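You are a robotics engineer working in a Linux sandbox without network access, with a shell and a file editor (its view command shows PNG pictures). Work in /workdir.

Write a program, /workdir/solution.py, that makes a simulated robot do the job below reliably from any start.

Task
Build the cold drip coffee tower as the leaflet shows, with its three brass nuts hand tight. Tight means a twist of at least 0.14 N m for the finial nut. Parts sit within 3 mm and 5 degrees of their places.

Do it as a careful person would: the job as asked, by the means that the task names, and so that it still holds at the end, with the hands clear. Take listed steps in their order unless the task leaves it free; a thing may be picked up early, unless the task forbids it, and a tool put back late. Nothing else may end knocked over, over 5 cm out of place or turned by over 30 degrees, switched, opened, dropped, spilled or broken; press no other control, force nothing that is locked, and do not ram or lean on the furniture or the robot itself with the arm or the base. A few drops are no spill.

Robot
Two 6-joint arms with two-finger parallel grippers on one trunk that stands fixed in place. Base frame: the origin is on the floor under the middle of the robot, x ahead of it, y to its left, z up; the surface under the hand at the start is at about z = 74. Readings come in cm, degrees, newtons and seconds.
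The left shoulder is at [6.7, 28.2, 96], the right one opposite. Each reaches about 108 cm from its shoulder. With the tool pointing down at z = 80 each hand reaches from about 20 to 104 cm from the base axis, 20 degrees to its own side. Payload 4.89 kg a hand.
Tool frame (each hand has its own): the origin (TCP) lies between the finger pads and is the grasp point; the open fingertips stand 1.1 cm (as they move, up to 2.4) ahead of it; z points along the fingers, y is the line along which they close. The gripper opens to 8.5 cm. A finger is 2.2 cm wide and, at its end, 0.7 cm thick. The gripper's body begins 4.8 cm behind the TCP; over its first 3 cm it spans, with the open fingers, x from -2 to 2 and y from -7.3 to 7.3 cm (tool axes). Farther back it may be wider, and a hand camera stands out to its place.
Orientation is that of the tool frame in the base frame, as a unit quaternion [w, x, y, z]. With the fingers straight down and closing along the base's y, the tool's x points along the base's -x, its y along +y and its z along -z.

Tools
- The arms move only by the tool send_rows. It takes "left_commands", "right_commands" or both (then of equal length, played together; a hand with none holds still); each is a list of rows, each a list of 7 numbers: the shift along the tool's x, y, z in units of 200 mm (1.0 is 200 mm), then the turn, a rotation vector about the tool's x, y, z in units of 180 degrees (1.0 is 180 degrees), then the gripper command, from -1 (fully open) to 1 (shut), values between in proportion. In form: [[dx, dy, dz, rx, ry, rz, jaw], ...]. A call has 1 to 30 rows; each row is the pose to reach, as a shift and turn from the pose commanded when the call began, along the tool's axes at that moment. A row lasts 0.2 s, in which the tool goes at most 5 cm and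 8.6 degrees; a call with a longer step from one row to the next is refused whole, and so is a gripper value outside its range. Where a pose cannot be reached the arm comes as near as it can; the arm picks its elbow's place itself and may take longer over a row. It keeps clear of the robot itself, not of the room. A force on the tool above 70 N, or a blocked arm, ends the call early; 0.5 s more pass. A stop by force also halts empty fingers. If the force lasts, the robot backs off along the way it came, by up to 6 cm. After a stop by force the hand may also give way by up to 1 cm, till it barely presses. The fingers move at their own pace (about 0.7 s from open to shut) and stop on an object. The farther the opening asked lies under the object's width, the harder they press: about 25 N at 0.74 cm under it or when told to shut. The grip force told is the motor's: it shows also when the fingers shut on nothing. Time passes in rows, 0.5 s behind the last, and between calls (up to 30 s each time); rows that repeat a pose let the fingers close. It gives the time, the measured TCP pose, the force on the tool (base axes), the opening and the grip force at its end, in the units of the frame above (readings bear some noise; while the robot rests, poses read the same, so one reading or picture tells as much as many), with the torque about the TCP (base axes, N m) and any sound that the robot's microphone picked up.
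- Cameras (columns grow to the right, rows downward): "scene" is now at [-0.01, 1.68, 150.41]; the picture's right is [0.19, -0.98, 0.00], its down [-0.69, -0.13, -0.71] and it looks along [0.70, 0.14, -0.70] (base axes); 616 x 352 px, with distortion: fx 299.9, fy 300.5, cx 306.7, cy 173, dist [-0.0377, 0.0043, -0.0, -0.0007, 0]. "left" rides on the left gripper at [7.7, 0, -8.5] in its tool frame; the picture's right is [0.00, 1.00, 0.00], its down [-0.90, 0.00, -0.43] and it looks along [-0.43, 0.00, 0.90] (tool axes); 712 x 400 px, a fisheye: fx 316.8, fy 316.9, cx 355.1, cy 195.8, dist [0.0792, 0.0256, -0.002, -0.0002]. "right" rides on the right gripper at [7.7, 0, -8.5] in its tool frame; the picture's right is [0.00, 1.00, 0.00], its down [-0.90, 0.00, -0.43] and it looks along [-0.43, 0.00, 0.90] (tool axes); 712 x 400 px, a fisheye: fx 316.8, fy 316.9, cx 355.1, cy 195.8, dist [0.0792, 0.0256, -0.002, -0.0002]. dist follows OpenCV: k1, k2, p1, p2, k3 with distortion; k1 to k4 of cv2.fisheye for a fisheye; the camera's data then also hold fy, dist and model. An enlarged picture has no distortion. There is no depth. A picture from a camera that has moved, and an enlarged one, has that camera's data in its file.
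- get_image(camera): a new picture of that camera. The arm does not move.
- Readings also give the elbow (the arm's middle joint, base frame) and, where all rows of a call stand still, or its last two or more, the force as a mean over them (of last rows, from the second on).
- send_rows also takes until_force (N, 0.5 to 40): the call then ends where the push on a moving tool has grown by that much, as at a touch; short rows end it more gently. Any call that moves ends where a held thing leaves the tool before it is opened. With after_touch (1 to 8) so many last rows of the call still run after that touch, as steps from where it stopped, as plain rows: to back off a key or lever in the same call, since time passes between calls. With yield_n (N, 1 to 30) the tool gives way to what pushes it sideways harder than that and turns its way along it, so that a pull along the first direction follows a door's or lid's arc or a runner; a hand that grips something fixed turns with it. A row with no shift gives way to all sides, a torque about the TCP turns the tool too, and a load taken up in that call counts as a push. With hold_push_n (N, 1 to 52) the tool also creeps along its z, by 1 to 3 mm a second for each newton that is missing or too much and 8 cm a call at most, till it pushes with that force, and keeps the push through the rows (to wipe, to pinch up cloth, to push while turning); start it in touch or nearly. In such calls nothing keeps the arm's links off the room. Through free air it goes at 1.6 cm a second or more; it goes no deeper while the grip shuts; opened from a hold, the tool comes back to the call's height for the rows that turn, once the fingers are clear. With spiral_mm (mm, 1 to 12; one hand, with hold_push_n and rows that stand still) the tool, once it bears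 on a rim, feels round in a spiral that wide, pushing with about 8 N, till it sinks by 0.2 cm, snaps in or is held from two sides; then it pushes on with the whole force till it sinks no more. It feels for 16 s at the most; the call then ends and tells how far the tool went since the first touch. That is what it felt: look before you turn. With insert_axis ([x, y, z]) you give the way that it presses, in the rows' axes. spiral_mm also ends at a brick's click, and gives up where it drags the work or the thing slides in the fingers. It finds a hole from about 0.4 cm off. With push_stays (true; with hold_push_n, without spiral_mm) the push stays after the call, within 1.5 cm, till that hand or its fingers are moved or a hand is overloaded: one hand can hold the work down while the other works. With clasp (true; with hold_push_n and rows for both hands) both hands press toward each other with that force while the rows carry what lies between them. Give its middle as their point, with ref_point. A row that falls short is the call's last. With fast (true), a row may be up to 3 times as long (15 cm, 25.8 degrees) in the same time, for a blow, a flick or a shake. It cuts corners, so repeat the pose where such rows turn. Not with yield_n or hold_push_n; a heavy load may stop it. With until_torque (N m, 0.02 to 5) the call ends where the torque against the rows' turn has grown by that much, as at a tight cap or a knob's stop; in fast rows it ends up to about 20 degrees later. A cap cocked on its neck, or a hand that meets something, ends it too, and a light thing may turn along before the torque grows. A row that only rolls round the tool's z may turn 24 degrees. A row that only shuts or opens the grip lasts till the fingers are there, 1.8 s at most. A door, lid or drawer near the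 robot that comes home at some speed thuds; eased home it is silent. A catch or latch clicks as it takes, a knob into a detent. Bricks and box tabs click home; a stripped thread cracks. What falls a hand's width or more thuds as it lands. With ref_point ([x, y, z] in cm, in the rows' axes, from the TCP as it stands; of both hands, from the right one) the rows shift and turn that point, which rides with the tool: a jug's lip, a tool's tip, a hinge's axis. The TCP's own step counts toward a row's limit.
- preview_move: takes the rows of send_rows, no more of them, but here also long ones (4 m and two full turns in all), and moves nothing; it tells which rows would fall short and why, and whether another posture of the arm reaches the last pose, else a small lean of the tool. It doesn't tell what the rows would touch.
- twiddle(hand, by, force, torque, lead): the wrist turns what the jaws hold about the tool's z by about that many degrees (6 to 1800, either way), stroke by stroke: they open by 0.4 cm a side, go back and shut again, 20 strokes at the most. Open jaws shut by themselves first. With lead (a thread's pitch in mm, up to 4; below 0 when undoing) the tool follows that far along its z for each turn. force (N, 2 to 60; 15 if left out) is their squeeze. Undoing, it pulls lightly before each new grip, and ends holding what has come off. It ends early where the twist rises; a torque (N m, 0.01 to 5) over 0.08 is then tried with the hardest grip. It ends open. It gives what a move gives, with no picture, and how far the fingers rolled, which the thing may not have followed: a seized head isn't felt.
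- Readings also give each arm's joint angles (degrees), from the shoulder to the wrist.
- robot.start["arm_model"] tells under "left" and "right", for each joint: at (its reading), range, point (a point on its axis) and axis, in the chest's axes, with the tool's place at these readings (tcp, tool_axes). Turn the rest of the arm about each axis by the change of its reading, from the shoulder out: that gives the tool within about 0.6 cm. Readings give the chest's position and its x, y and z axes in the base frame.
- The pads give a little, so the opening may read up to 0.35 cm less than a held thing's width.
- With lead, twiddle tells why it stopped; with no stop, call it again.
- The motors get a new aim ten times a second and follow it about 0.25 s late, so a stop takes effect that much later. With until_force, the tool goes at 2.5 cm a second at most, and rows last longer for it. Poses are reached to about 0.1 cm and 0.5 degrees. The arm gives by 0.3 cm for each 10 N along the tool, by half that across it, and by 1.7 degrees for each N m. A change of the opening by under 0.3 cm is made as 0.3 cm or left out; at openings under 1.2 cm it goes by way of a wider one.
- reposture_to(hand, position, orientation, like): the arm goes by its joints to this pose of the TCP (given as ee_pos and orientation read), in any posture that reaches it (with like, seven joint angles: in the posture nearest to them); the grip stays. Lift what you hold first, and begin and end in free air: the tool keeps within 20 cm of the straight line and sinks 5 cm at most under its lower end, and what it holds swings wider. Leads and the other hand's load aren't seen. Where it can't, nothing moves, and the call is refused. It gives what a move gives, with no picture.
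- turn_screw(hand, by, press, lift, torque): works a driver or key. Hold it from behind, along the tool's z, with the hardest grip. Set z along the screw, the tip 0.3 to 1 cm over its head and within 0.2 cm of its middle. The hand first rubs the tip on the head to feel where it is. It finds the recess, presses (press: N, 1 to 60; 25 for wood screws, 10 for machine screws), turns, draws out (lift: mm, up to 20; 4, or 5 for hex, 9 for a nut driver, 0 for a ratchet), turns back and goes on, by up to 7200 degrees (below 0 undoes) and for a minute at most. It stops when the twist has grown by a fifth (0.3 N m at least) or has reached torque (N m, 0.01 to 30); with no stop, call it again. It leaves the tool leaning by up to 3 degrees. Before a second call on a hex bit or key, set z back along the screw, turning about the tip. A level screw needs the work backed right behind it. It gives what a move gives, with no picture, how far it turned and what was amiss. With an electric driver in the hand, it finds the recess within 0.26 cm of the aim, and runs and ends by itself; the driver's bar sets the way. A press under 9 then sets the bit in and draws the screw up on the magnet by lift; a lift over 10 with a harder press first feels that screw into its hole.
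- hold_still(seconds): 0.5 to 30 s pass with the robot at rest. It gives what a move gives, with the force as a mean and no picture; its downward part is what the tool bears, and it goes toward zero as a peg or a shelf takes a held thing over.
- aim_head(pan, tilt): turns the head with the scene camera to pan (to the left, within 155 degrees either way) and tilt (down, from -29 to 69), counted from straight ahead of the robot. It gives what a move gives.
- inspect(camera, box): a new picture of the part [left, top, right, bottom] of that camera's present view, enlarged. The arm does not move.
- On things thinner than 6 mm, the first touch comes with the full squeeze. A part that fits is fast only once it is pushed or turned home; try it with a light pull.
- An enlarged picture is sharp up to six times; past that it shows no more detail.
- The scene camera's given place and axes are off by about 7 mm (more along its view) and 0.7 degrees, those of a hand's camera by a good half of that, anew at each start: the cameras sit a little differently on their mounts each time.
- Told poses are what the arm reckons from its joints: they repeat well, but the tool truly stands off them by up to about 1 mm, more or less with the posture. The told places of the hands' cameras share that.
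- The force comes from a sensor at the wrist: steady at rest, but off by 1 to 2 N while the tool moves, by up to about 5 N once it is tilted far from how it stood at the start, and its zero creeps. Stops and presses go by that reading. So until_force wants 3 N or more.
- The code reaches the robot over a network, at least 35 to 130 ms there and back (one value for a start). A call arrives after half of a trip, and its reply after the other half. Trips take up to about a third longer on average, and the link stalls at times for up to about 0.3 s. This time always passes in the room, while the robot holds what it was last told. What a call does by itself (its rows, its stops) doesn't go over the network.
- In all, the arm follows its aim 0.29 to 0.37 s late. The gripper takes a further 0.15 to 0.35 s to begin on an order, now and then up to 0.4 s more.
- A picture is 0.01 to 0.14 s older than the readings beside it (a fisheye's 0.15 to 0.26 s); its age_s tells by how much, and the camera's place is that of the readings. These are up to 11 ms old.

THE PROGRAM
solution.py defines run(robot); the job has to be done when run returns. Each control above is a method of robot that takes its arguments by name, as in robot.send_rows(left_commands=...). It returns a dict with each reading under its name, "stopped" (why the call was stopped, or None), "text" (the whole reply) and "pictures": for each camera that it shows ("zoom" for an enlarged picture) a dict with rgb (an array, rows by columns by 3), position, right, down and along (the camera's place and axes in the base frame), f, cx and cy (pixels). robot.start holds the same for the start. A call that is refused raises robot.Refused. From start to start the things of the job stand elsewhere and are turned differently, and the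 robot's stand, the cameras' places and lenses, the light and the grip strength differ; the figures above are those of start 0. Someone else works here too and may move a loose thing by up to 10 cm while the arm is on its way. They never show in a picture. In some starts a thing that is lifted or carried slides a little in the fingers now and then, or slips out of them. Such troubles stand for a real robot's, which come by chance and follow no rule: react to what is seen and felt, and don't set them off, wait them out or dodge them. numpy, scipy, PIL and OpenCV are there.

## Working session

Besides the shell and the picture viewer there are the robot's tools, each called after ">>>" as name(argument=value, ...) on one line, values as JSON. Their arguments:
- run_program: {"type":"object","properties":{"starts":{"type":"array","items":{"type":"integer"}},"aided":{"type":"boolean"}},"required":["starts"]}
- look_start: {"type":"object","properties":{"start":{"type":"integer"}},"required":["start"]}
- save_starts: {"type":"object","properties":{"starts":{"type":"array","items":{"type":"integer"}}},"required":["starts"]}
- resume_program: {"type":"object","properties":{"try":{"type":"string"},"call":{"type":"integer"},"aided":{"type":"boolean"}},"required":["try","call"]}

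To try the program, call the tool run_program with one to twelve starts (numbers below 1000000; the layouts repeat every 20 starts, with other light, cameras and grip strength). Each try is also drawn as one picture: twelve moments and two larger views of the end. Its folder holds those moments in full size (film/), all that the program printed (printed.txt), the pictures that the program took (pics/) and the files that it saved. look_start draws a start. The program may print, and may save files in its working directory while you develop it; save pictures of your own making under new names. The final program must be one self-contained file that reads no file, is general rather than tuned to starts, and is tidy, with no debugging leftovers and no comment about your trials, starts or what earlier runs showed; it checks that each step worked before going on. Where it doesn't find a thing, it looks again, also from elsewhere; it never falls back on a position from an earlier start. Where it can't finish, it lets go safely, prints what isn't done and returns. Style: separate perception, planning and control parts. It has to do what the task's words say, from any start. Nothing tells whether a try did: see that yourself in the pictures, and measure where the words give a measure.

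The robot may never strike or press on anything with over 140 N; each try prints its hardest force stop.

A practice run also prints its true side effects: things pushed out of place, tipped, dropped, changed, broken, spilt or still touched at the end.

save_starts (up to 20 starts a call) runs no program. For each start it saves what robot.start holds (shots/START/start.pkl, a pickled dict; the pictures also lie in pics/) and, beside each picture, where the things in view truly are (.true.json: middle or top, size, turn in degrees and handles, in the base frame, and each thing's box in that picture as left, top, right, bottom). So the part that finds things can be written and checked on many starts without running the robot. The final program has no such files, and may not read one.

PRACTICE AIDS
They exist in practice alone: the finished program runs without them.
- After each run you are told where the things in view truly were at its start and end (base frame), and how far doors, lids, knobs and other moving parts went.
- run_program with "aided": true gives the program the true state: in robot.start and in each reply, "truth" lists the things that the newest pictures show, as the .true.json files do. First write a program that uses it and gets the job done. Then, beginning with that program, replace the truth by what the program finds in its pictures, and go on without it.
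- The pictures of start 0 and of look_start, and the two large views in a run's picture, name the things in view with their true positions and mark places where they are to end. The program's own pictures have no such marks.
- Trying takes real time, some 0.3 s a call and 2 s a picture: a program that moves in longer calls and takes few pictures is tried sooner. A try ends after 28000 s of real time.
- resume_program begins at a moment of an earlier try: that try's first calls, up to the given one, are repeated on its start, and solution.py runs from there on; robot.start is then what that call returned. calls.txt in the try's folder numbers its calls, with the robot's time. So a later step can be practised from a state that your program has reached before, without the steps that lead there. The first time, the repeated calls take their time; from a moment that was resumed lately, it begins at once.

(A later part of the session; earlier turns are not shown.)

```bash
cd /workdir; cat dev/src/00_head.py dev/src/10_models.py dev/src/15_solids.py
```

```text
"""Builds the cold drip coffee tower in the order of its leaflet.

Parts of this file: geometry, part models, perception, planning, control, the job.
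Lengths are in cm, angles in degrees, and a pose is a 4 x 4 matrix in the base frame.
"""
import copy
import itertools
import math
from collections import Counter
from dataclasses import dataclass, replace
from functools import cached_property

import cv2
import numpy as np
from scipy.optimize import linear_sum_assignment
from scipy.spatial.transform import Rotation

# ======================================================================================
# Geometry
# ======================================================================================

HANDS = ("left", "right")
TABLE_Z = 74.0
UP = np.array([0.0, 0.0, 1.0])


def shift(x=0.0, y=0.0, z=0.0):
    pose = np.eye(4)
    pose[:3, 3] = x, y, z
    return pose


def turn(x=0.0, y=0.0, z=0.0):
    """The pose that turns by this rotation vector."""
    pose = np.eye(4)
    pose[:3, :3] = cv2.Rodrigues(np.radians([x, y, z]))[0]
    return pose


def turns(axis, degrees):
    """A stack of poses that turn about one axis (0, 1 or 2)."""
    angles = np.radians(degrees)
    poses = np.zeros(np.shape(angles) + (4, 4)) + np.eye(4)
    i, j = (axis + 1) % 3, (axis + 2) % 3
    poses[..., i, i] = poses[..., j, j] = np.cos(angles)
    poses[..., j, i], poses[..., i, j] = np.sin(angles), -np.sin(angles)
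    return poses


def shifts(axis, lengths):
    """A stack of poses that shift along one axis."""
    poses = np.zeros(np.shape(lengths) + (4, 4)) + np.eye(4)
    poses[..., axis, 3] = lengths
    return poses


def combined(*stacks):
    """Every product of one pose from each stack."""
    poses = np.eye(4)[None]
    for stack in stacks:
        poses = (poses[:, None] @ stack).reshape(-1, 4, 4)
    return poses


def step(values):
    """The pose made of three shifts and a rotation vector."""
    return shift(*values[:3]) @ turn(*values[3:])


def step_values(pose):
    return np.r_[pose[:3, 3], Rotation.from_matrix(pose[:3, :3]).as_rotvec(degrees=True)]


def between(a, b, share):
    return a @ step(share * step_values(inverse(a) @ b))


def inverse(pose):
    return np.linalg.inv(pose)


def carry(pose, points):
    """Points of a frame, given in the frame that holds its pose (or its stack of poses)."""
    return points @ np.swapaxes(pose[..., :3, :3], -1, -2) + pose[..., None, :3, 3]


def place_of(pose):
    return pose[..., :3, 3]


def yaw_of(pose):
    return math.degrees(math.atan2(pose[1, 0], pose[0, 0]))


def tilt_of(pose):
    return math.degrees(math.acos(np.clip(pose[2, 2], -1, 1)))


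def level(pose):
    """The upright pose at the same place and yaw."""
    return shift(*place_of(pose)) @ turn(z=yaw_of(pose))


def apart(a, b):
    """The level distance between two poses."""
    return float(np.linalg.norm(a[:2, 3] - b[:2, 3]))


def unit(vectors):
    return vectors / np.maximum(np.linalg.norm(vectors, axis=-1, keepdims=True), 1e-9)


def thinned(rows, count):
    return rows[np.linspace(0, len(rows) - 1, min(count, len(rows))).astype(int)]


def lattice(*axes):
    """Every row of one value from each axis."""
    return np.stack(np.meshgrid(*axes, indexing="ij"), -1).reshape(-1, len(axes))


def either_way(reach, pace):
    return np.arange(-round(reach / pace), round(reach / pace) + 1) * pace


def pointing_down(yaw=0.0, pitch=0.0):
    """Tool turn: fingers down, leaning by pitch toward the heading yaw, camera behind them."""
    return turn(z=yaw) @ turn(y=180 - pitch)


class Mishap(Exception):
    """The job can't go on."""


class Setback(Exception):
    """A step didn't go as planned, but may be planned anew once the thing concerned is found."""

    def __init__(self, what, thing=None):
        super().__init__(what)
        self.thing = thing


# ======================================================================================
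# Part models
# ======================================================================================

TABLE, BLACK, WALNUT, BEECH, BRASS, AMBER, GLASS, STEEL, CHINA = range(9)


class Shape:
    """What a camera can see of a solid: points on its edges and faces, and its triangles.

    An edge row holds a point, the edge's direction, the normals of its two faces and
    whether it is sharp. A face row holds a point, its normal, its material and its area.
    """

    def __init__(self, edges=(), faces=(), triangles=()):
        self.edges = np.array(edges, float).reshape(-1, 13)
        self.faces = np.array(faces, float).reshape(-1, 8)
        self.triangles = np.array(triangles, float).reshape(-1, 3, 3)

    def __add__(self, other):
        return Shape(np.r_[self.edges, other.edges], np.r_[self.faces, other.faces],
                     np.r_[self.triangles, other.triangles])

    def at(self, pose):
        edges, faces, rot = self.edges.copy(), self.faces.copy(), pose[:3, :3]
        edges[:, :12] = (edges[:, :12].reshape(-1, 3) @ rot.T).reshape(-1, 12)
        faces[:, :6] = (faces[:, :6].reshape(-1, 3) @ rot.T).reshape(-1, 6)
        edges[:, :3] += place_of(pose)
        faces[:, :3] += place_of(pose)
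        return Shape(edges, faces, carry(pose, self.triangles))


def spread(a, b, spacing):
    count = max(1, round(np.linalg.norm(b - a) / spacing))
    return [a + (b - a) * (k + 0.5) / count for k in range(count)]


def edge_rows(a, b, first, second, sharp=True, spacing=0.3):
    return [np.r_[point, unit(b - a), first, second, sharp] for point in spread(a, b, spacing)]


def swept(rings, material, smooth):
    """The skin over a stack of closed rings of corners, listed from the underside on."""
    edges, faces, triangles, see_through = [], [], [], material in (GLASS, AMBER)
    lower, upper = rings[:-1], rings[1:]
    lower_next, upper_next = np.roll(lower, -1, 1), np.roll(upper, -1, 1)
    normals = unit(np.cross(upper_next - lower, upper - lower_next))
    for i, j in np.ndindex(normals.shape[:2]):
        a, b, c, d, normal = lower[i, j], lower_next[i, j], upper_next[i, j], upper[i, j], normals[i, j]
        if i and j % max(1, round(0.2 / max(np.linalg.norm(b - a), 0.02))) == 0:
            before = -normal if see_through else normals[i - 1, j]
            edges += edge_rows(a, b, before, normal, before @ normal < 0.95)
        if abs(normal[2]) < 0.95:
            edges += edge_rows(a, d, normals[i, j - 1], normal, not smooth)
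        if not see_through:
            triangles += [(a, b, c), (a, c, d)]
        if not smooth or j % 2:
            lines = spread(np.r_[a, b], np.r_[d, c], 1.0)
            for line in lines:
                points = spread(line[:3], line[3:], 0.8)
                area = np.linalg.norm(line[3:] - line[:3]) * np.linalg.norm(d - a) * (1 + smooth)
                faces += [np.r_[p, normal, material, area / len(lines) / len(points)] for p in points]
    return Shape(edges, faces, triangles)


def ring(radius, z, count=40):
    angles = np.linspace(0, 2 * np.pi, count, endpoint=False)
    return np.c_[radius * np.cos(angles), radius * np.sin(angles), np.full(count, z)]


def lathe(profile, material):
    """A round body from its outline of (radius, height) corners."""
    return swept(np.array([ring(radius, z) for radius, z in profile]), material, True)


def block(width, depth, profile, material):
    """A square-cornered body from its outline of (inset, height) corners, closed at both ends."""
    signs = np.array([[1, -1], [1, 1], [-1, 1], [-1, -1]])
    halves = [(0, 0, profile[0][1])] + [(width / 2 - e, depth / 2 - e, z) for e, z in profile]
    halves.append((0, 0, profile[-1][1]))
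    rings = [np.c_[signs * (x, y), np.full(4, z)] for x, y, z in halves]
    return swept(np.array(rings), material, False)


def slab(width, depth, low, high, material):
    return block(width, depth, [(0, low), (0, high)], material)


def drawn(corners, normals):
    """A closed line on a surface: the rim of a hole, a groove, the edge of a mesh."""
    return Shape([row for a, b, normal in zip(corners, np.roll(corners, -1, 0), normals)
                  for row in edge_rows(a, b, normal, normal)])


def circle(radius, z, on_top=True):
    return drawn(ring(radius, z), [UP] * 40 if on_top else ring(1, 0))


def rectangle(x0, y0, x1, y1, z=0.0):
    return drawn(np.array([(x0, y0, z), (x1, y0, z), (x1, y1, z), (x0, y1, z)]), [UP] * 4)


def tenon(low, high, material):
    return block(1.0, 1.0, [(0, low), (0, high - 0.25), (0.11, high)], material)


def total(shapes):
    return sum(shapes, Shape())


# The foot and the shelves have their origin on the tower's axis; the columns stand round it.
POSTS = [shift(0, 6.25), shift(-5.41, -3.125), shift(5.41, -3.125)]
FOOT_MIDDLE, SHELF_MIDDLE = shift(y=0.98), shift(y=1.55)
RACK_SEATS = [("long column" if y > 0 else "studded column", shift(x, y, 1.0))
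              for y in (3.0, -3.0) for x in (-5.2, 0.0, 5.2)]


def foot_shape():
    arc = [(0.19 * (1 - math.sin(a)), 0.19 * (1 - math.cos(a))) for a in np.radians(np.arange(0, 91, 15))]
    outline = [(inset, 0.42 + rise) for inset, rise in arc] + [(inset, 2 - rise) for inset, rise in arc[::-1]]
    corners = np.array([(7.96, -7.26, 1.94), (7.96, 7.26, 1.94), (-7.96, 7.26, 1.94), (-7.96, -7.26, 1.94)])
    plate = (block(16, 14.6, outline, BLACK) + drawn(corners, ring(1, 0, 4) - 0.1 * UP)).at(FOOT_MIDDLE)
    rim = lathe([(4.19, 2), (4.18, 2), (4.18, 2.42), (4.1, 2.5), (3.94, 2.3), (3.94, 2), (3.93, 2)], BRASS)
    return plate + rim + total(tenon(2, 3.5, BRASS).at(post) for post in POSTS)


def shelf_shape():
    shape = slab(14.4, 13, 0, 1.2, WALNUT).at(SHELF_MIDDLE)
    shape.faces = shape.faces[np.hypot(shape.faces[:, 0], shape.faces[:, 1]) > 2.3]
    return shape + circle(2.07, 1.2) + total(rectangle(-0.59, -0.59, 0.59, 0.59, 1.2).at(post) for post in POSTS)


SHAPES = {
    "foot": foot_shape(),
    "shelf": shelf_shape(),
    "long column": slab(2, 2, 0, 11.8, WALNUT) + tenon(11.8, 14.5, WALNUT),
    "studded column": (slab(2, 2, 0, 10, WALNUT) + tenon(10, 11.2, BRASS)
                       + lathe([(0.3, 11.2), (0.3, 12.3), (0.22, 12.4), (0, 12.4)], BRASS)),
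    "carafe": (lathe([(0, 0), (3.8, 0.05), (3.8, 3), (2.38, 5.95)], GLASS)
               + lathe([(2.38, 7.3), (2.38, 7.95), (2.05, 7.95), (2.05, 7.3)], GLASS)
               + lathe([(2.38, 5.95), (2.6, 5.95), (2.6, 7.3), (2.38, 7.3), (2.38, 5.95)], BEECH)),
    "funnel": lathe([(0, 0), (1.85, 0), (1.97, 0.12), (1.97, 0.9), (2.7, 0.9), (2.7, 2), (2.4, 2),
                     (0.5, 0.9), (0.5, 0)], CHINA),
    "filter holder": lathe([(0, 0), (1.82, 0), (1.97, 0.15), (1.97, 1.5), (3, 1.55), (3, 3.08), (2.77, 3.1),
                            (2.65, 2.98), (2.65, 1.9), (0.4, 1.9), (0.3, 1.4)], BLACK) + circle(3.01, 1.9, False),
    "filter disc": lathe([(0, 0), (2.47, 0), (2.57, 0.1), (2.57, 0.3), (2.47, 0.4), (0.6, 0.4), (0.6, 2.1),
                          (0.5, 2.2), (0, 2.2)], STEEL) + circle(2.2, 0.4),
    "barrel": lathe([(2.3, 0), (2.6, 0), (2.6, 5.78), (2.3, 5.78), (2.3, 0), (2.6, 0)], AMBER),
    "spreader": lathe([(0, 0), (2.1, 0), (2.2, 0.1), (2.2, 0.7), (2.7, 0.75), (2.7, 1.68), (2.48, 1.7),
                       (2.4, 1.62), (2.4, 1), (0.5, 1), (0.4, 0.6)], STEEL) + circle(2.71, 1, False),
    "nut": (lathe([(0, 0), (1.08, 0.02), (1.08, 1.4), (1.06, 1.7), (1, 1.9), (0.695, 2.38), (0, 2.6)], BRASS)
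            + circle(1.095, 1.4, False)),
    "valve": lathe([(0, 0), (1.82, 0), (1.97, 0.15), (1.97, 1.4), (2.5, 1.45), (2.5, 1.78), (2.25, 1.8),
                    (2.25, 3.38), (2, 3.4), (1.89, 3.3), (1.89, 1.8), (0.3, 1.8), (0.2, 1.4)], BRASS),
    "water glass": lathe([(0, 0), (1.78, 0), (1.78, 1.8), (2.95, 2.95), (2.95, 9), (2.64, 9), (2.64, 2.95)], GLASS),
    "lid": (lathe([(0, 0), (2.4, 0), (2.52, 0.12), (2.52, 0.8), (2.85, 0.8), (2.95, 0.9), (2.95, 1.3),
                   (2.85, 1.4), (0, 1.4)], WALNUT) + lathe([(0.8, 1.4), (0.8, 2.6), (0.6, 2.8), (0, 2.8)], BRASS)),
}
SHAPES["rack"] = slab(15.6, 11, 0, 1, BEECH) + total(SHAPES[kind].at(seat) for kind, seat in RACK_SEATS)


CAMERA_PLACE = np.array([7.7, 0.0, -8.5])
WIDE_OPEN = 8.5


def finger_reach(opening):
    """How far the fingertips stand ahead of the TCP."""
    return float(np.interp(opening, [2.0, 3.4, 5.3, 6.5, 8.5], [2.45, 2.4, 2.1, 1.9, 1.1]))


def finger_spheres(opening):
    """Spheres (x, y, z, radius) that fill the finger on the tool's +y side and its links."""
    pad, tip = opening / 2, finger_reach(opening)
    end = [(x, pad + 0.38, tip - 0.38, 0.38) for x in (-0.72, 0, 0.72)]
    shaft = [(x, pad + 0.7, tip - back, 0.72) for x in (-0.5, 0.5) for back in (1.2, 1.9, 2.6, 3.3)]
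    links = np.linspace((0, pad + 1.6, tip - 5.2, 1.6), (0, 5.2, -7.8, 2.0), 4)
    return np.array(end + shaft + list(links))


def hand_spheres(opening):
    """Spheres that fill the gripper, its camera and its mount, in the tool's frame."""
    finger = finger_spheres(opening)
    body = [(0, -2, -6.8, 2.1), (0, 2, -6.8, 2.1), (-3.6, 0, -10, 2.2), (5, 0, -11, 1.8), (8.1, 0, -9.8, 2.2),
            (0, 0, -12.5, 4.3), (0, 0, -16.5, 4.3), (0, 0, -20.5, 4.5)]
    return np.r_[finger, finger * (1, -1, 1, 1), body]


def box(width, depth, low, high, at=np.eye(4), bore=-99.0):
    """A solid: its frame, its half sizes, its corner radius, its heights and the radius of its bore."""
    return at, (width / 2, depth / 2, 0.0, low, high, bore)


def drum(radius, low, high, bore=-99.0):
    return np.eye(4), (0.0, 0.0, radius, low, high, bore)


SOLIDS = {
    "rack": [box(15.6, 11, 0, 1), box(11.4, 7, 1, 2.5)],
    "foot": [box(16, 14.6, 0, 2, FOOT_MIDDLE), drum(4.2, 2, 2.5)] + [box(1, 1, 2, 3.5, post) for post in POSTS],
    "shelf": [box(14.4, 13, 0, 1.2, SHELF_MIDDLE, bore=2.07)],
    "long column": [box(2, 2, 0, 11.8), box(1, 1, 11.8, 14.5)],
    "studded column": [box(2, 2, 0, 10), box(1, 1, 10, 11.2), drum(0.3, 11.2, 12.4)],
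    "carafe": [drum(3.8, 0, 3.8), drum(3.3, 3.8, 5), drum(2.6, 5, 8)],
    "funnel": [drum(2.7, 0, 2)],
    "filter holder": [drum(3, 0, 1.9), drum(3, 1.9, 3.1, bore=2.65)],
    "filter disc": [drum(2.57, 0, 0.4), drum(0.6, 0.4, 2.2)],
    "barrel": [drum(2.6, 0, 5.8)],
    "spreader": [drum(2.7, 0, 1.7)],
    "nut": [drum(1.1, 0, 2.6)],
    "valve": [drum(2.5, 0, 1.8), drum(2.25, 1.8, 3.4)],
    "water glass": [drum(2.95, 0, 9)],
    "lid": [drum(2.95, 0, 1.4), drum(0.8, 1.4, 2.8)],
}
COLUMNS = ("long column", "studded column")
ANGULAR = ("foot", "shelf", "rack", *COLUMNS)
LYING_RADIUS = {"long column": 1.0, "studded column": 1.0, "nut": 1.08, "barrel": 2.6, "water glass": 2.95,
                "carafe": 3.8, "valve": 2.35}


def height_of(kind):
    return max(size[4] for _, size in SOLIDS[kind])


def radius_of(kind):
    return max(math.hypot(size[0], size[1]) + size[2] + apart(at, np.eye(4)) for at, size in SOLIDS[kind])


def on_its_side(kind):
    """The pose of a part that has fallen over, with its middle above the origin."""
    return shift(-height_of(kind) / 2, 0, LYING_RADIUS[kind]) @ turn(y=90)


@dataclass(eq=False)
class Thing:
    kind: str
    pose: np.ndarray
    score: float = 1.0
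    built_in: bool = False

    @property
    def middle(self):
        return place_of(self.pose @ shift(z=height_of(self.kind) / 2))

    @property
    def lying(self):
        return tilt_of(self.pose) > 45

    @property
    def shows_its_yaw(self):
        return self.lying or self.kind in ANGULAR

    def nudged(self, xs, ys, yaws):
        """Its poses once it is shifted on the level and turned about its middle."""
        middle = shift(*self.middle)
        return shifts(0, xs) @ shifts(1, ys) @ middle @ turns(2, yaws) @ inverse(middle) @ self.pose

    def gaps(self, points, level=False):
        """How far points lie outside the thing, or outside its footprint if level."""
        if level and self.lying:
            return self.gaps(points * (1, 1, 0) + self.middle * UP)
        gaps = np.full(points.shape[:-1], np.inf)
        local = carry(inverse(self.pose), points)
        for at, (half_x, half_y, radius, low, high, bore) in SOLIDS[self.kind]:
            x, y, z = np.moveaxis(carry(inverse(at), local), -1, 0)
            x, y = np.abs(x) - half_x, np.abs(y) - half_y
            side = np.hypot(np.maximum(x, 0), np.maximum(y, 0)) + np.minimum(np.maximum(x, y), 0) - radius
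            if not level:
                side = np.maximum(side, bore - np.hypot(local[..., 0], local[..., 1]))
                end = np.maximum(low - z, z - high)
                side = np.hypot(np.maximum(side, 0), np.maximum(end, 0)) + np.minimum(np.maximum(side, end), 0)
            gaps = np.minimum(gaps, side)
        return gaps

    def outline(self, count=60):
        """Points spread over the thing's edges."""
        return carry(self.pose, thinned(SHAPES[self.kind].edges, count)[:, :3])
```

```bash
cd /workdir; cat dev/src/20_camera.py dev/src/30_find.py dev/src/35_measure.py
```

```text
# ======================================================================================
# Perception
# ======================================================================================

# A tone is log green, log red over green and log blue over green, each less that of the table.
# Each material has its mean tone, and its spreads in lightness, in saturation and in hue.
TONES = {
    TABLE: ((-0.04, 0.003, -0.002), (0.18, 0.03, 0.02)),
    BLACK: ((-1.3, 0.0, 0.035), (0.7, 0.06, 0.05)),
    WALNUT: ((-1.0, 0.22, -0.13), (0.7, 0.17, 0.05)),
    BEECH: ((-0.45, 0.21, -0.3), (0.4, 0.17, 0.05)),
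    BRASS: ((-0.5, 0.25, -0.85), (0.9, 0.5, 0.1)),
    AMBER: ((-0.72, 0.3, -0.27), (0.28, 0.2, 0.05)),
    GLASS: ((-0.27, -0.055, -0.015), (0.22, 0.036, 0.03)),
    STEEL: ((-0.25, 0.01, -0.012), (0.4, 0.04, 0.025)),
    CHINA: ((0.05, 0.012, -0.018), (0.12, 0.02, 0.015)),
}


def hidden(points, eye, triangles):
    """Which of the points lie behind a triangle, seen from the eye."""
    corners = np.swapaxes(triangles - eye, 1, 2)
    corners = corners[np.abs(np.linalg.det(corners)) > 1e-5]
    if not len(corners) or not len(points):
        return np.zeros(len(points), bool)
    solve = np.linalg.inv(corners).astype(np.float32)
    rays = (points - eye).astype(np.float32)
    a, b, c = (rays @ solve[:, k].T for k in range(3))
    reach = np.linalg.norm(rays, axis=1, keepdims=True)
    return ((a >= 0) & (b >= 0) & (c >= 0) & (a + b + c > reach / (reach - 0.07))).any(1)


def seen_edges(shape, eye, screens=()):
    """The edge rows that show from the eye: outlines and sharp edges that nothing covers."""
    edges = shape.edges
    view = eye - edges[:, :3]
    first, second = (edges[:, 6:9] * view).sum(1) > 0, (edges[:, 9:12] * view).sum(1) > 0
    edges = edges[(first != second) | (first & (edges[:, 12] > 0))]
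    return edges[~hidden(edges[:, :3], eye, np.concatenate([shape.triangles, *screens]))]


def seen_faces(shape, eye, count):
    """So many face rows that show from the eye, spread evenly over the picture of the shape."""
    faces = shape.faces
    areas = faces[:, 7] * np.maximum((faces[:, 3:6] * unit(eye - faces[:, :3])).sum(1), 0)
    areas[areas > 0] *= ~hidden(faces[areas > 0, :3], eye, shape.triangles)
    areas *= np.where(faces[:, 6] == BRASS, 3, 1)
    return faces[np.searchsorted(np.cumsum(areas), (np.arange(count) + 0.5) / count * areas.sum())]


def sample(image, pixels):
    return cv2.remap(image, pixels.astype(np.float32), None, cv2.INTER_LINEAR)


def camera_pose(picture):
    pose = shift(*picture["position"])
    pose[:3, :3] = np.column_stack([picture[axis] for axis in ("right", "down", "along")])
    return pose


class View:
    """An enlarged picture from a hand camera, with the tool's pose when it was taken."""

    def __init__(self, picture, tool, opening, mount=np.eye(4)):
        rgb = np.asarray(picture["rgb"], np.float32)
        self.size = rgb.shape[1::-1]
        self.smooth = cv2.GaussianBlur(rgb, (0, 0), 1.1)
        self.focal, self.centre = picture["f"], np.array([picture["cx"], picture["cy"]], float)
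        self.told, self.tool = camera_pose(picture), tool
        self.remount(mount)
        self.clear = self.past_fingers(opening)

    def reduced(self, factor):
        """The same view with so many times fewer pixels a side."""
        small = copy.copy(self)
        small.__dict__ = {key: value for key, value in vars(self).items() if key not in ("tones", "likeness", "ridges")}
        small.smaller, small.size = {}, tuple(round(side / factor) for side in self.size)
        scale = small.size[0] / self.size[0]
        small.smooth = cv2.GaussianBlur(cv2.resize(self.smooth, small.size, interpolation=cv2.INTER_AREA), (0, 0), 0.8)
        small.clear = cv2.resize(self.clear, small.size, interpolation=cv2.INTER_AREA)
        small.focal, small.centre = self.focal * scale, (self.centre + 0.5) * scale - 0.5
        small.tones = cv2.resize(self.tones, small.size, interpolation=cv2.INTER_AREA)
        return small

    def scale_at(self, point):
        """Pixels for each cm at a point."""
        return self.focal / np.linalg.norm(point - self.eye)

    def at_scale(self, scale, point):
        factor = round(2 * self.scale_at(point) / scale) / 2
        if factor > 1 and factor not in self.smaller:
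            self.smaller[factor] = self.reduced(factor)
        return self.smaller.get(factor, self)

    def remount(self, mount):
        """Allows for the camera sitting off its told place by this pose, in the tool's frame."""
        self.pose = self.tool @ mount @ inverse(self.tool) @ self.told
        self.eye = place_of(self.pose)
        self.smaller = {}

    def pixels(self, points):
        local = (points - self.eye) @ self.pose[:3, :3]
        return local[..., :2] / np.maximum(local[..., 2:], 1e-3) * self.focal + self.centre

    def past_fingers(self, opening):
        """A map that is 1 where the fingers leave the picture free."""
        clear = np.zeros(self.size[::-1], np.uint8)
        clear[3:-3, 3:-3] = 1
        pad, tip = opening / 2, finger_reach(opening)
        for side in (-1, 1):
            corners = [(x, side * y, z) for x in (-1.25, 1.25) for y, z in (
                (pad - 0.08, tip + 0.1), (pad + 1.3, tip + 0.1), (pad - 0.08, -3), (pad + 3.3, -3))]
            outline = self.pixels(carry(self.tool, np.array(corners))).astype(np.int32)
            cv2.fillConvexPoly(clear, cv2.convexHull(outline), 0)
        return clear.astype(np.float32)

    def shows(self, points):
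        return sample(self.clear, self.pixels(points)[None])[0] > 0.5 if len(points) else np.zeros(0, bool)

    @cached_property
    def tones(self):
        logs = np.log(self.smooth + 4)
        tones = np.dstack([logs[..., 1], logs[..., 0] - logs[..., 1], logs[..., 2] - logs[..., 1]])
        small = cv2.resize(tones, None, fx=1 / 8, fy=1 / 8, interpolation=cv2.INTER_AREA)
        table = np.median(small[small[..., 0] >= np.percentile(small[..., 0], 75)], axis=0)
        for _ in range(2):
            plain = ((small - table)[..., 0] > -0.35) & (np.abs(small - table)[..., 1:].max(-1) < 0.05)
            sums = cv2.GaussianBlur(np.dstack([small * plain[..., None], plain]), (0, 0), 7)
            table = (sums[..., :3] + 0.01 * table) / (sums[..., 3:] + 0.01)
        return tones - cv2.resize(table, self.size)

    @cached_property
    def likeness(self):
        """For each material, a map from 0 to 1 of how much each pixel looks like it."""
        maps = {}
        for material, (mean, spreads) in TONES.items():
            a, b = unit(np.array(mean[1:]))
            axes = np.array([[1, 0, 0], [0, a, b], [0, -b, a]]) / np.array(spreads)[:, None]
            misses = cv2.transform(self.tones, np.c_[axes, -axes @ mean])
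            maps[material] = self.clear / (1 + cv2.transform(misses * misses, np.ones((1, 3))) ** 2)
        return maps

    @cached_property
    def ridges(self):
        """A map of the edges, each as the cosine and sine of twice its normal's angle."""
        logs = np.log(self.smooth + 20)
        dx, dy = cv2.Sobel(logs, -1, 1, 0, scale=1 / 8), cv2.Sobel(logs, -1, 0, 1, scale=1 / 8)
        double = np.dstack([(dx * dx - dy * dy).mean(2), (2 * dx * dy).mean(2)])
        strength = np.sqrt(np.linalg.norm(double, axis=2, keepdims=True))
        around = cv2.GaussianBlur(strength, (0, 0), 2.5)[..., None]
        crest = np.clip(1.6 * (strength - 0.7 * around) / (around + 0.009), 0, 1)
        ridges = double / (strength ** 2 + 1e-9) * crest * self.clear[..., None]
        return 1.3 * cv2.GaussianBlur(ridges, (0, 0), 1.0)

    def traced(self, points, poses):
        """The pixels of a shape's points at each of a stack of poses."""
        cameras = (inverse(self.pose) @ poses)[:, :3].astype(np.float32)
        local = cameras.reshape(-1, 4) @ np.c_[points, np.ones(len(points))].T.astype(np.float32)
        x, y, z = np.moveaxis(local.reshape(len(poses), 3, -1), 1, 0)
        scale = np.float32(self.focal) / np.maximum(z, 1e-3)
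        return np.stack([x * scale + float(self.centre[0]), y * scale + float(self.centre[1])], -1)

    def colour_match(self, faces, poses):
        """How well the faces' materials fit the picture at each pose, and the share of them in view."""
        pixels = self.traced(faces[:, :3], poses)
        fit = sum(sample(self.likeness[material], pixels[:, faces[:, 6] == material]).sum(1)
                  for material in np.unique(faces[:, 6])) / len(faces)
        in_view = sample(self.clear, pixels).mean(1)
        return fit / np.maximum(in_view, 0.5), in_view

    def edge_match(self, edges, poses):
        """How well the edges fit the picture at each pose."""
        pixels = self.traced(edges[:, :3], poses)
        dx, dy = np.moveaxis(self.traced(edges[:, :3] + 0.05 * edges[:, 3:6], poses) - pixels, -1, 0)
        ridge = sample(self.ridges, pixels)
        along = (ridge[..., 0] * (dy * dy - dx * dx) - ridge[..., 1] * 2 * dx * dy) / (dx * dx + dy * dy + 1e-9)
        return np.maximum(along.mean(1), 0) / np.maximum(sample(self.clear, pixels).mean(1), 0.5)

    def match(self, edges, faces, poses):
        """How well edges and faces together fit the picture at each pose, and the share in view."""
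        colour, in_view = self.colour_match(faces, poses)
        return self.edge_match(edges, poses) * (0.15 + colour), in_view

    def normals(self, points, directions):
        along = unit(self.pixels(points + 0.01 * directions) - self.pixels(points))
        return np.c_[-along[:, 1], along[:, 0]]

    def nearest_edges(self, pixels, normals, window):
        """For each pixel, the way along its normal to the likeliest edge, or NaN if none shows."""
        offsets = np.arange(-window - 2, window + 3)
        along = np.c_[normals[:, 1], -normals[:, 0]]
        lines = []
        for side in (-2.0, 0.0, 2.0):
            grid = (pixels + side * along)[:, None] + offsets[:, None] * normals[:, None]
            lines.append(cv2.remap(self.smooth, grid.astype(np.float32), None, cv2.INTER_LINEAR,
                                   borderMode=cv2.BORDER_REPLICATE))
        profile = sum(lines) / 3
        slope = np.linalg.norm(profile[:, 2:] - profile[:, :-2], axis=2) / 2
        sideways = np.linalg.norm(lines[2] - lines[0], axis=2)[:, 2:-2] / 4
        before, here, after = slope[:, :-2], slope[:, 1:-1], slope[:, 2:]
        peaks = (here >= before) & (here > after) & (here > 1.2) & (here > 1.8 * sideways)
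        merit = peaks * here / (here + 4) * np.exp(-0.5 * (offsets[2:-2] / (0.6 * window)) ** 2)
        rows, best = np.arange(len(pixels)), merit.argmax(1)
        a, b, c = before[rows, best], here[rows, best], after[rows, best]
        found = offsets[2:-2][best] + 0.5 * (a - c) / np.minimum(a - 2 * b + c, -1e-6)
        return np.where(merit[rows, best] > 0, found, np.nan)


def adjust(scene, spreads, windows, values=None, doubt=0.01):
    """Finds the values for which the edges of shapes lie on the edges in pictures.

    scene(values) lists (view, shape, pose, screens). The spreads tell how far each value is
    expected from zero, and the doubt how far a whole picture may mislead. The windows are the
    search widths of the rounds. Returns the values and the share of the edges that were found.
    """
    spreads = np.array(spreads, float)
    values, share = np.zeros(len(spreads)) if values is None else np.array(values, float), 0.0
    for window in windows:
        matches, worths, shown = [], [], 0
        for view, shape, pose, screens in scene(values):
            back, scale = inverse(pose), view.scale_at(place_of(pose))
            edges = seen_edges(shape, carry(back, view.eye[None])[0], [carry(back, s) for s in screens])
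            edges = edges[view.shows(carry(pose, edges[:, :3]))]
            points = carry(pose, edges[:, :3])
            pixels, normals = view.pixels(points), view.normals(points, edges[:, 3:6] @ pose[:3, :3].T)
            offsets = view.nearest_edges(pixels, normals, max(2, round(window * scale))) if len(edges) else np.zeros(0)
            good = ~np.isnan(offsets)
            matches.append((edges[good, :3], normals[good], (pixels * normals).sum(1)[good] + offsets[good], scale))
            worths.append(np.full(good.sum(), 1 / max(len(edges), 40)))
            shown += len(edges)

        def misses(trial):
            return np.concatenate([((view.pixels(carry(pose, points)) * normals).sum(1) - aims) / scale
                                   for (view, _, pose, _), (points, normals, aims, scale) in zip(scene(trial), matches)])

        miss = misses(values)
        if len(miss) < 8:
            return values, 0.0
        slopes = np.column_stack([(misses(values + 1e-3 * row) - miss) / 1e-3 for row in np.eye(len(values))])
        change = np.zeros(len(values))
        for _ in range(6):
            rest = miss + slopes @ change
            width = max(0.02, 1.2 * np.median(np.abs(rest)))
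            weights = np.concatenate(worths) / doubt ** 2 / (1 + (rest / width) ** 2)
            normal = slopes.T @ (slopes * weights[:, None]) + np.diag(spreads ** -2)
            change = -np.linalg.solve(normal, slopes.T @ (weights * miss) + values / spreads ** 2)
        values = values + change
        share = (np.abs(miss + slopes @ change) < 0.04).sum() / max(shown, 40)
    return values, share


LARGE_STOCK = ("foot", "rack", "shelf", "shelf")
SMALL_STOCK = ("carafe", "funnel", "filter holder", "filter disc", "barrel", "spreader", "nut", "nut", "nut",
               "valve", "water glass", "lid")
REST_HEIGHT = 1.4
WORK_AREA = (np.array([52.0, -62.0]), np.array([124.0, 84.0]))
LEAST_SCORE = 0.13


def pose_grid(xs, ys, z=0.0):
    return (shifts(0, xs)[:, None] @ shifts(1, ys)) @ shift(z=z)


def in_batches(function, poses, size=4000):
    return np.concatenate([function(poses[k:k + size]) for k in range(0, len(poses), size)])


def summits(scores, width, least):
    """Where a map is highest within so many cells."""
    return (scores >= cv2.dilate(scores, np.ones((width, width)))) & (scores > least)


def alike(poses, pose):
    near = np.linalg.norm(place_of(poses) - place_of(pose), axis=-1) < 1.8
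    return near & ((poses[..., :3, :3] * pose[:3, :3]).sum((-2, -1)) > 2.8)


def usual_rest(kind):
    """How a kind of thing stands over the table: a shelf lies on a rest."""
    return shift(z=REST_HEIGHT - 0.3 if kind == "shelf" else 0)


def rests_of(kind):
    """Every way in which a kind of thing may have come to rest over the table."""
    if kind in COLUMNS:
        return [shift(z=1), np.eye(4), on_its_side(kind), shift(z=1) @ on_its_side(kind)]
    if kind == "shelf":
        return [usual_rest(kind), shift(z=0.2)]
    return [usual_rest(kind)] + ([on_its_side(kind)] if kind in LYING_RADIUS else [])


def guesses(view, kind, rest, area):
    """The likeliest poses of a kind of thing that rests so in an area of the table, by one picture."""
    shape, overhead = SHAPES[kind], carry(inverse(rest), 45 * UP[None])[0]
    turned, large = Thing(kind, rest).shows_its_yaw, kind in LARGE_STOCK
    edges, faces = thinned(seen_edges(shape, overhead), 90 if turned else 48), seen_faces(shape, overhead, 20)
    grid = pose_grid(*(np.arange(low, high, 0.6 if large else 0.3) for low, high in zip(*area)), TABLE_Z)
    view = view.at_scale(5 if large else 10, np.r_[view.eye[:2], TABLE_Z])
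    worth = sample(view.clear, view.pixels(place_of(grid))) > 0.5
    if turned and worth.any():
        colour, yaws = np.zeros(worth.shape, np.float32), np.arange(0, 360, 15 if kind in COLUMNS else 45)
        colours = in_batches(lambda poses: view.colour_match(faces, poses)[0],
                             combined(grid[worth], turns(2, yaws)) @ rest)
        colour[worth] = colours.reshape(-1, len(yaws)).max(1)
        worth &= cv2.dilate(summits(colour, 13, 0.25).astype(np.uint8), np.ones((11, 11))) > 0
    if not worth.any():
        return []
    notch = 360 if not turned else 5 if large else 3 if kind in COLUMNS else 10
    poses = combined(grid[worth], turns(2, np.arange(0, 360, notch))) @ rest
    scores = in_batches(lambda poses: view.match(edges, faces, poses)[0], poses)
    found = []
    while len(found) < (10 if turned else 6) and scores.max() > 0.07:
        best = poses[scores.argmax()]
        found.append(Thing(kind, best, scores.max()))
        scores[alike(poses, best)] = 0
    return found


def rating(view, kind, poses):
    """How well a kind of thing fits a picture at each of some near poses, and the share in view."""
    eye = carry(inverse(poses[len(poses) // 2]), view.eye[None])[0]
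    return view.match(thinned(seen_edges(SHAPES[kind], eye), 160), seen_faces(SHAPES[kind], eye, 40), poses)


def weighed(views, guess, slack):
    """The best pose near a guess by every picture that shows it, each allowed to be off by the slack."""
    offsets, width = either_way(1, 0.14), 2 * round(slack / 0.14) + 1
    poses = guess.nudged(*lattice(offsets, offsets, either_way(4 * guess.shows_its_yaw, 2)).T)
    scores, weights = np.zeros(len(poses)), 0.1
    for view in views:
        if view.shows(carry(guess.pose, thinned(SHAPES[guess.kind].faces, 20)[:, :3])).mean() > 0.4:
            score, in_view = rating(view.at_scale(10, guess.middle), guess.kind, poses)
            slackened = cv2.dilate(score.reshape(len(offsets), len(offsets), -1), np.ones((width, width)))
            scores += in_view.mean() ** 2 * (0.8 * slackened.ravel() + 0.2 * score)
            weights += in_view.mean() ** 2
    return Thing(guess.kind, poses[scores.argmax()], scores.max() / weights)


def may_lean(thing):
    """Whether a thing may lie half on something: a shelf on its rest, or a part that has fallen over."""
    return thing.lying or thing.kind == "shelf" and not thing.built_in


def leaning(views, thing):
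    """A thing with its height and tilt fitted too."""
    views = [view for view in views if view.shows(thing.outline()).mean() > 0.5]
    if thing.score < 0.15 or not views:
        return thing
    middle = shift(*thing.middle)

    def moved(values):
        return middle @ step(values) @ inverse(middle) @ thing.pose

    values, _ = adjust(lambda values: [(view, SHAPES[thing.kind], moved(values), ()) for view in views],
                       [0.6, 0.6, 0.8, 6, 6, 3], (0.9, 0.7, 0.5)[:3 * (thing.kind in ANGULAR)] + (0.35, 0.25))
    scores = [rating(view.at_scale(10, thing.middle), thing.kind, moved(values)[None])[0][0] for view in views]
    return Thing(thing.kind, moved(values), float(np.mean(scores)))


def sightings(views, kind, rest, area=WORK_AREA, slack=0.14):
    """Every place in an area of the table where a kind of thing may rest in this way."""
    kept = []
    for guess in best_first(guess for view in views for guess in guesses(view, kind, rest, area)):
        if len(kept) < 16 and not any(alike(guess.pose, other.pose) for other in kept):
            kept.append(guess)
    found = [leaning(views, weighed(views, guess, 0.5 if kind in ANGULAR else slack)) if may_lean(guess)
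             else weighed(views, guess, slack) for guess in kept]
    return best_first(thing for thing in found if thing.score > LEAST_SCORE)


def best_first(things):
    return sorted(things, key=lambda thing: -thing.score)


def overlap(first, second):
    """Whether two things would have to stand in one another."""
    return min(first.gaps(second.outline(), level=True).min(), second.gaps(first.outline(), level=True).min(),
               first.gaps(second.middle[None], level=True)[0]) < -0.8


def large_things(views, slack=0.14):
    """The foot, the rack and the shelves, as far as the pictures show them."""
    found = []
    for kind in dict.fromkeys(LARGE_STOCK):
        for thing in sightings(views, kind, usual_rest(kind), slack=slack):
            wanted = sum(other.kind == kind for other in found) < LARGE_STOCK.count(kind)
            if wanted and not any(overlap(thing, other) for other in found):
                found.append(thing)
    return found


def small_things(views, known):
    """Shares out the likely places among the round parts, clear of the known things."""
    places, kinds = [], SMALL_STOCK
    for thing in best_first(thing for kind in set(kinds) for thing in sightings(views, kind, usual_rest(kind))):
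        if not any(overlap(thing, other) for other in known):
            place = next((place for place in places if overlap(next(iter(place.values())), thing)), None)
            if place is None:
                places.append({thing.kind: thing})
            else:
                place.setdefault(thing.kind, thing)
    scores = np.array([[place[kind].score if kind in place else 0 for place in places] for kind in kinds])
    return [places[j][kinds[i]] for i, j in zip(*linear_sum_assignment(-scores)) if scores[i, j]]


def strayed(views, kind, known, area):
    """The likeliest sighting in an area of a thing that was moved or has fallen, or None."""
    found = best_first(thing for rest in rests_of(kind) for thing in sightings(views, kind, rest, area))
    known = [other for other in known if not (kind in COLUMNS and other.kind == "rack")]
    return next((thing for thing in found if not any(overlap(thing, other) for other in known)), None)


def columns_on(rack):
    return [Thing(kind, rack.pose @ seat) for kind, seat in RACK_SEATS]


class TableMap:
    """Where the table top is, and where low clutter such as the shelves' rests lies on it."""

    CELL = 0.4

    def __init__(self, views, things):
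        self.points = place_of(pose_grid(*(np.arange(a, b, self.CELL) for a, b in zip(*WORK_AREA)), TABLE_Z))
        plain, wooden, other = sum(self.votes(view, things) for view in views)
        bare = cv2.morphologyEx((plain > wooden + other).astype(np.uint8), cv2.MORPH_OPEN, np.ones((5, 5)))
        _, labels, stats, _ = cv2.connectedComponentsWithStats(bare)
        wide = np.isin(labels, 1 + np.flatnonzero(stats[1:, cv2.CC_STAT_AREA] > 1500))
        self.top = cv2.fillConvexPoly(np.zeros_like(bare), cv2.convexHull(cv2.findNonZero(wide.astype(np.uint8))), 1)
        self.inside = self.distances(self.top == 0)
        self.clutter = cv2.morphologyEx(((wooden > plain) & (self.inside > 0.8)).astype(np.uint8),
                                        cv2.MORPH_OPEN, np.ones((2, 2))) > 0
        self.from_clutter = self.distances(self.clutter)

    def votes(self, view, things):
        open_view = view.clear.copy()
        for thing in things:
            hull = cv2.convexHull(view.pixels(thing.outline(300)).astype(np.int32))
            cv2.fillConvexPoly(open_view, hull, 0)
            cv2.polylines(open_view, [hull], True, 0, round(view.scale_at(place_of(thing.pose))))
        pixels = view.pixels(self.points)
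        light, red, blue = np.moveaxis(sample(view.tones, pixels), -1, 0)
        plain, wooden = (light > -0.7) & (np.abs(red) < 0.07) & (np.abs(blue) < 0.1), red - blue > 0.25
        return np.array([plain, wooden, ~plain & ~wooden]) * (sample(open_view, pixels) > 0.5).astype(int)

    def distances(self, cells):
        return np.minimum(cv2.distanceTransform((~cells).astype(np.uint8), cv2.DIST_L2, 5), 999) * self.CELL

    def add_clutter(self, thing):
        """Counts the place of a shelf as taken by the rest that it hid."""
        self.clutter |= thing.gaps(self.points, level=True) < -0.5
        self.from_clutter = self.distances(self.clutter)

    def read(self, values, points):
        cells = np.rint((points[..., :2] - WORK_AREA[0]) / self.CELL).astype(int)
        return values[np.clip(cells[..., 0], 0, len(values) - 1), np.clip(cells[..., 1], 0, values.shape[1] - 1)]


def screens_of(things):
    return [carry(thing.pose, SHAPES[thing.kind].triangles) for thing in things]


def edge_scores(view, kind, likely, poses, scale, screens=()):
    """How well a kind of thing's edges fit a picture at some poses near a likely one."""
    back = inverse(likely)
    edges = seen_edges(SHAPES[kind], carry(back, view.eye[None])[0], [carry(back, screen) for screen in screens])
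    edges = thinned(edges[view.shows(carry(likely, edges[:, :3]))], 240)
    if len(edges) < 10:
        return np.zeros(len(poses))
    small = view.at_scale(scale, place_of(likely))
    return in_batches(lambda some: small.edge_match(edges, some), poses)


def standing(view, thing, within, screens=()):
    """Where a thing that is expected within so many cm of its pose really stands."""
    seen, turned, loose = thing, thing.shows_its_yaw, may_lean(thing)
    rounds = [(within, 0.12, 6, 1.5)] * (within > 0.3) + [(min(within, 0.25), 0.05, 1.5, 0.5)]
    for reach, pace, swing, notch in rounds:
        x, y, yaw = lattice(either_way(reach, pace), either_way(reach, pace), either_way(swing * turned, notch)).T
        poses = seen.nudged(x, y, yaw)
        scores = edge_scores(view, thing.kind, seen.pose, poses, 1.5 / pace, screens)
        seen = replace(seen, pose=poses[np.argmax(scores * (1 - 0.15 * (x * x + y * y) / reach ** 2))])
    middle = shift(*seen.middle)

    def moved(values):
        return middle @ step(values) @ inverse(middle) @ seen.pose

    free_height = loose and thing.kind in ANGULAR
    spreads = [0.2, 0.2, *((0.2, 2, 2) if free_height else (0.003, 0.003, 0.003)), 2 if turned else 0.01]
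    values, share = adjust(lambda values: [(view, SHAPES[thing.kind], moved(values), screens)],
                           spreads, (0.2, 0.12) * loose + (0.08, 0.05))
    return Thing(thing.kind, moved(values), share)


def in_the_fingers(view, kind, grip):
    """How a part really sits in the fingers; grip is its expected pose in the tool's frame.

    It may sit a little aside or turned, and it may have slid down.
    """
    pads = view.tool @ shift(z=1.2)
    hold = inverse(pads) @ view.tool @ grip
    x, tilt, sunk = lattice(either_way(0.25, 0.05), either_way(4, 1), np.arange(-0.1, 2.0, 0.05)).T
    poses = shifts(2, -sunk) @ pads @ shifts(0, x) @ turns(1, tilt) @ hold
    odds = 0.015 * (x / 0.1) ** 2 + 0.012 * tilt ** 2 + 0.08 * np.minimum(sunk / 0.2, 1) ** 2
    best = np.argmax(edge_scores(view, kind, view.tool @ grip, poses, 30) * np.exp(-odds))
    slid = shift(z=-sunk[best] * (sunk[best] > 0.12))
    values, share = adjust(lambda values: [(view, SHAPES[kind], shift(z=values[6]) @ slid @ pads @ step(values[:6]) @ hold, ())],
                           [0.08, 0.05, 0.01, 0.2, 0.8, 0.4, 0.05], (0.08, 0.05),
                           [x[best], 0, 0, 0, tilt[best], 0, -sunk[best] - slid[2, 3]])
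    return Thing(kind, shift(z=values[6]) @ slid @ pads @ step(values[:6]) @ hold, share)


def camera_mount(views, foot, windows):
    """How a hand's camera sits off its told place, from its views of the foot; and the foot."""
    def mount(values):
        return shift(*CAMERA_PLACE) @ step(values[:6]) @ shift(*-CAMERA_PLACE)

    def scene(values):
        for view in views:
            view.remount(mount(values))
        return [(view, SHAPES["foot"], foot.pose @ step(values[6:]), ()) for view in views]

    values, share = adjust(scene, [0.4, 0.4, 0.4, 0.5, 0.5, 0.5, 1, 1, 0.03, 0.03, 0.03, 3], windows)
    return mount(values), Thing("foot", foot.pose @ step(values[6:]), share)
```

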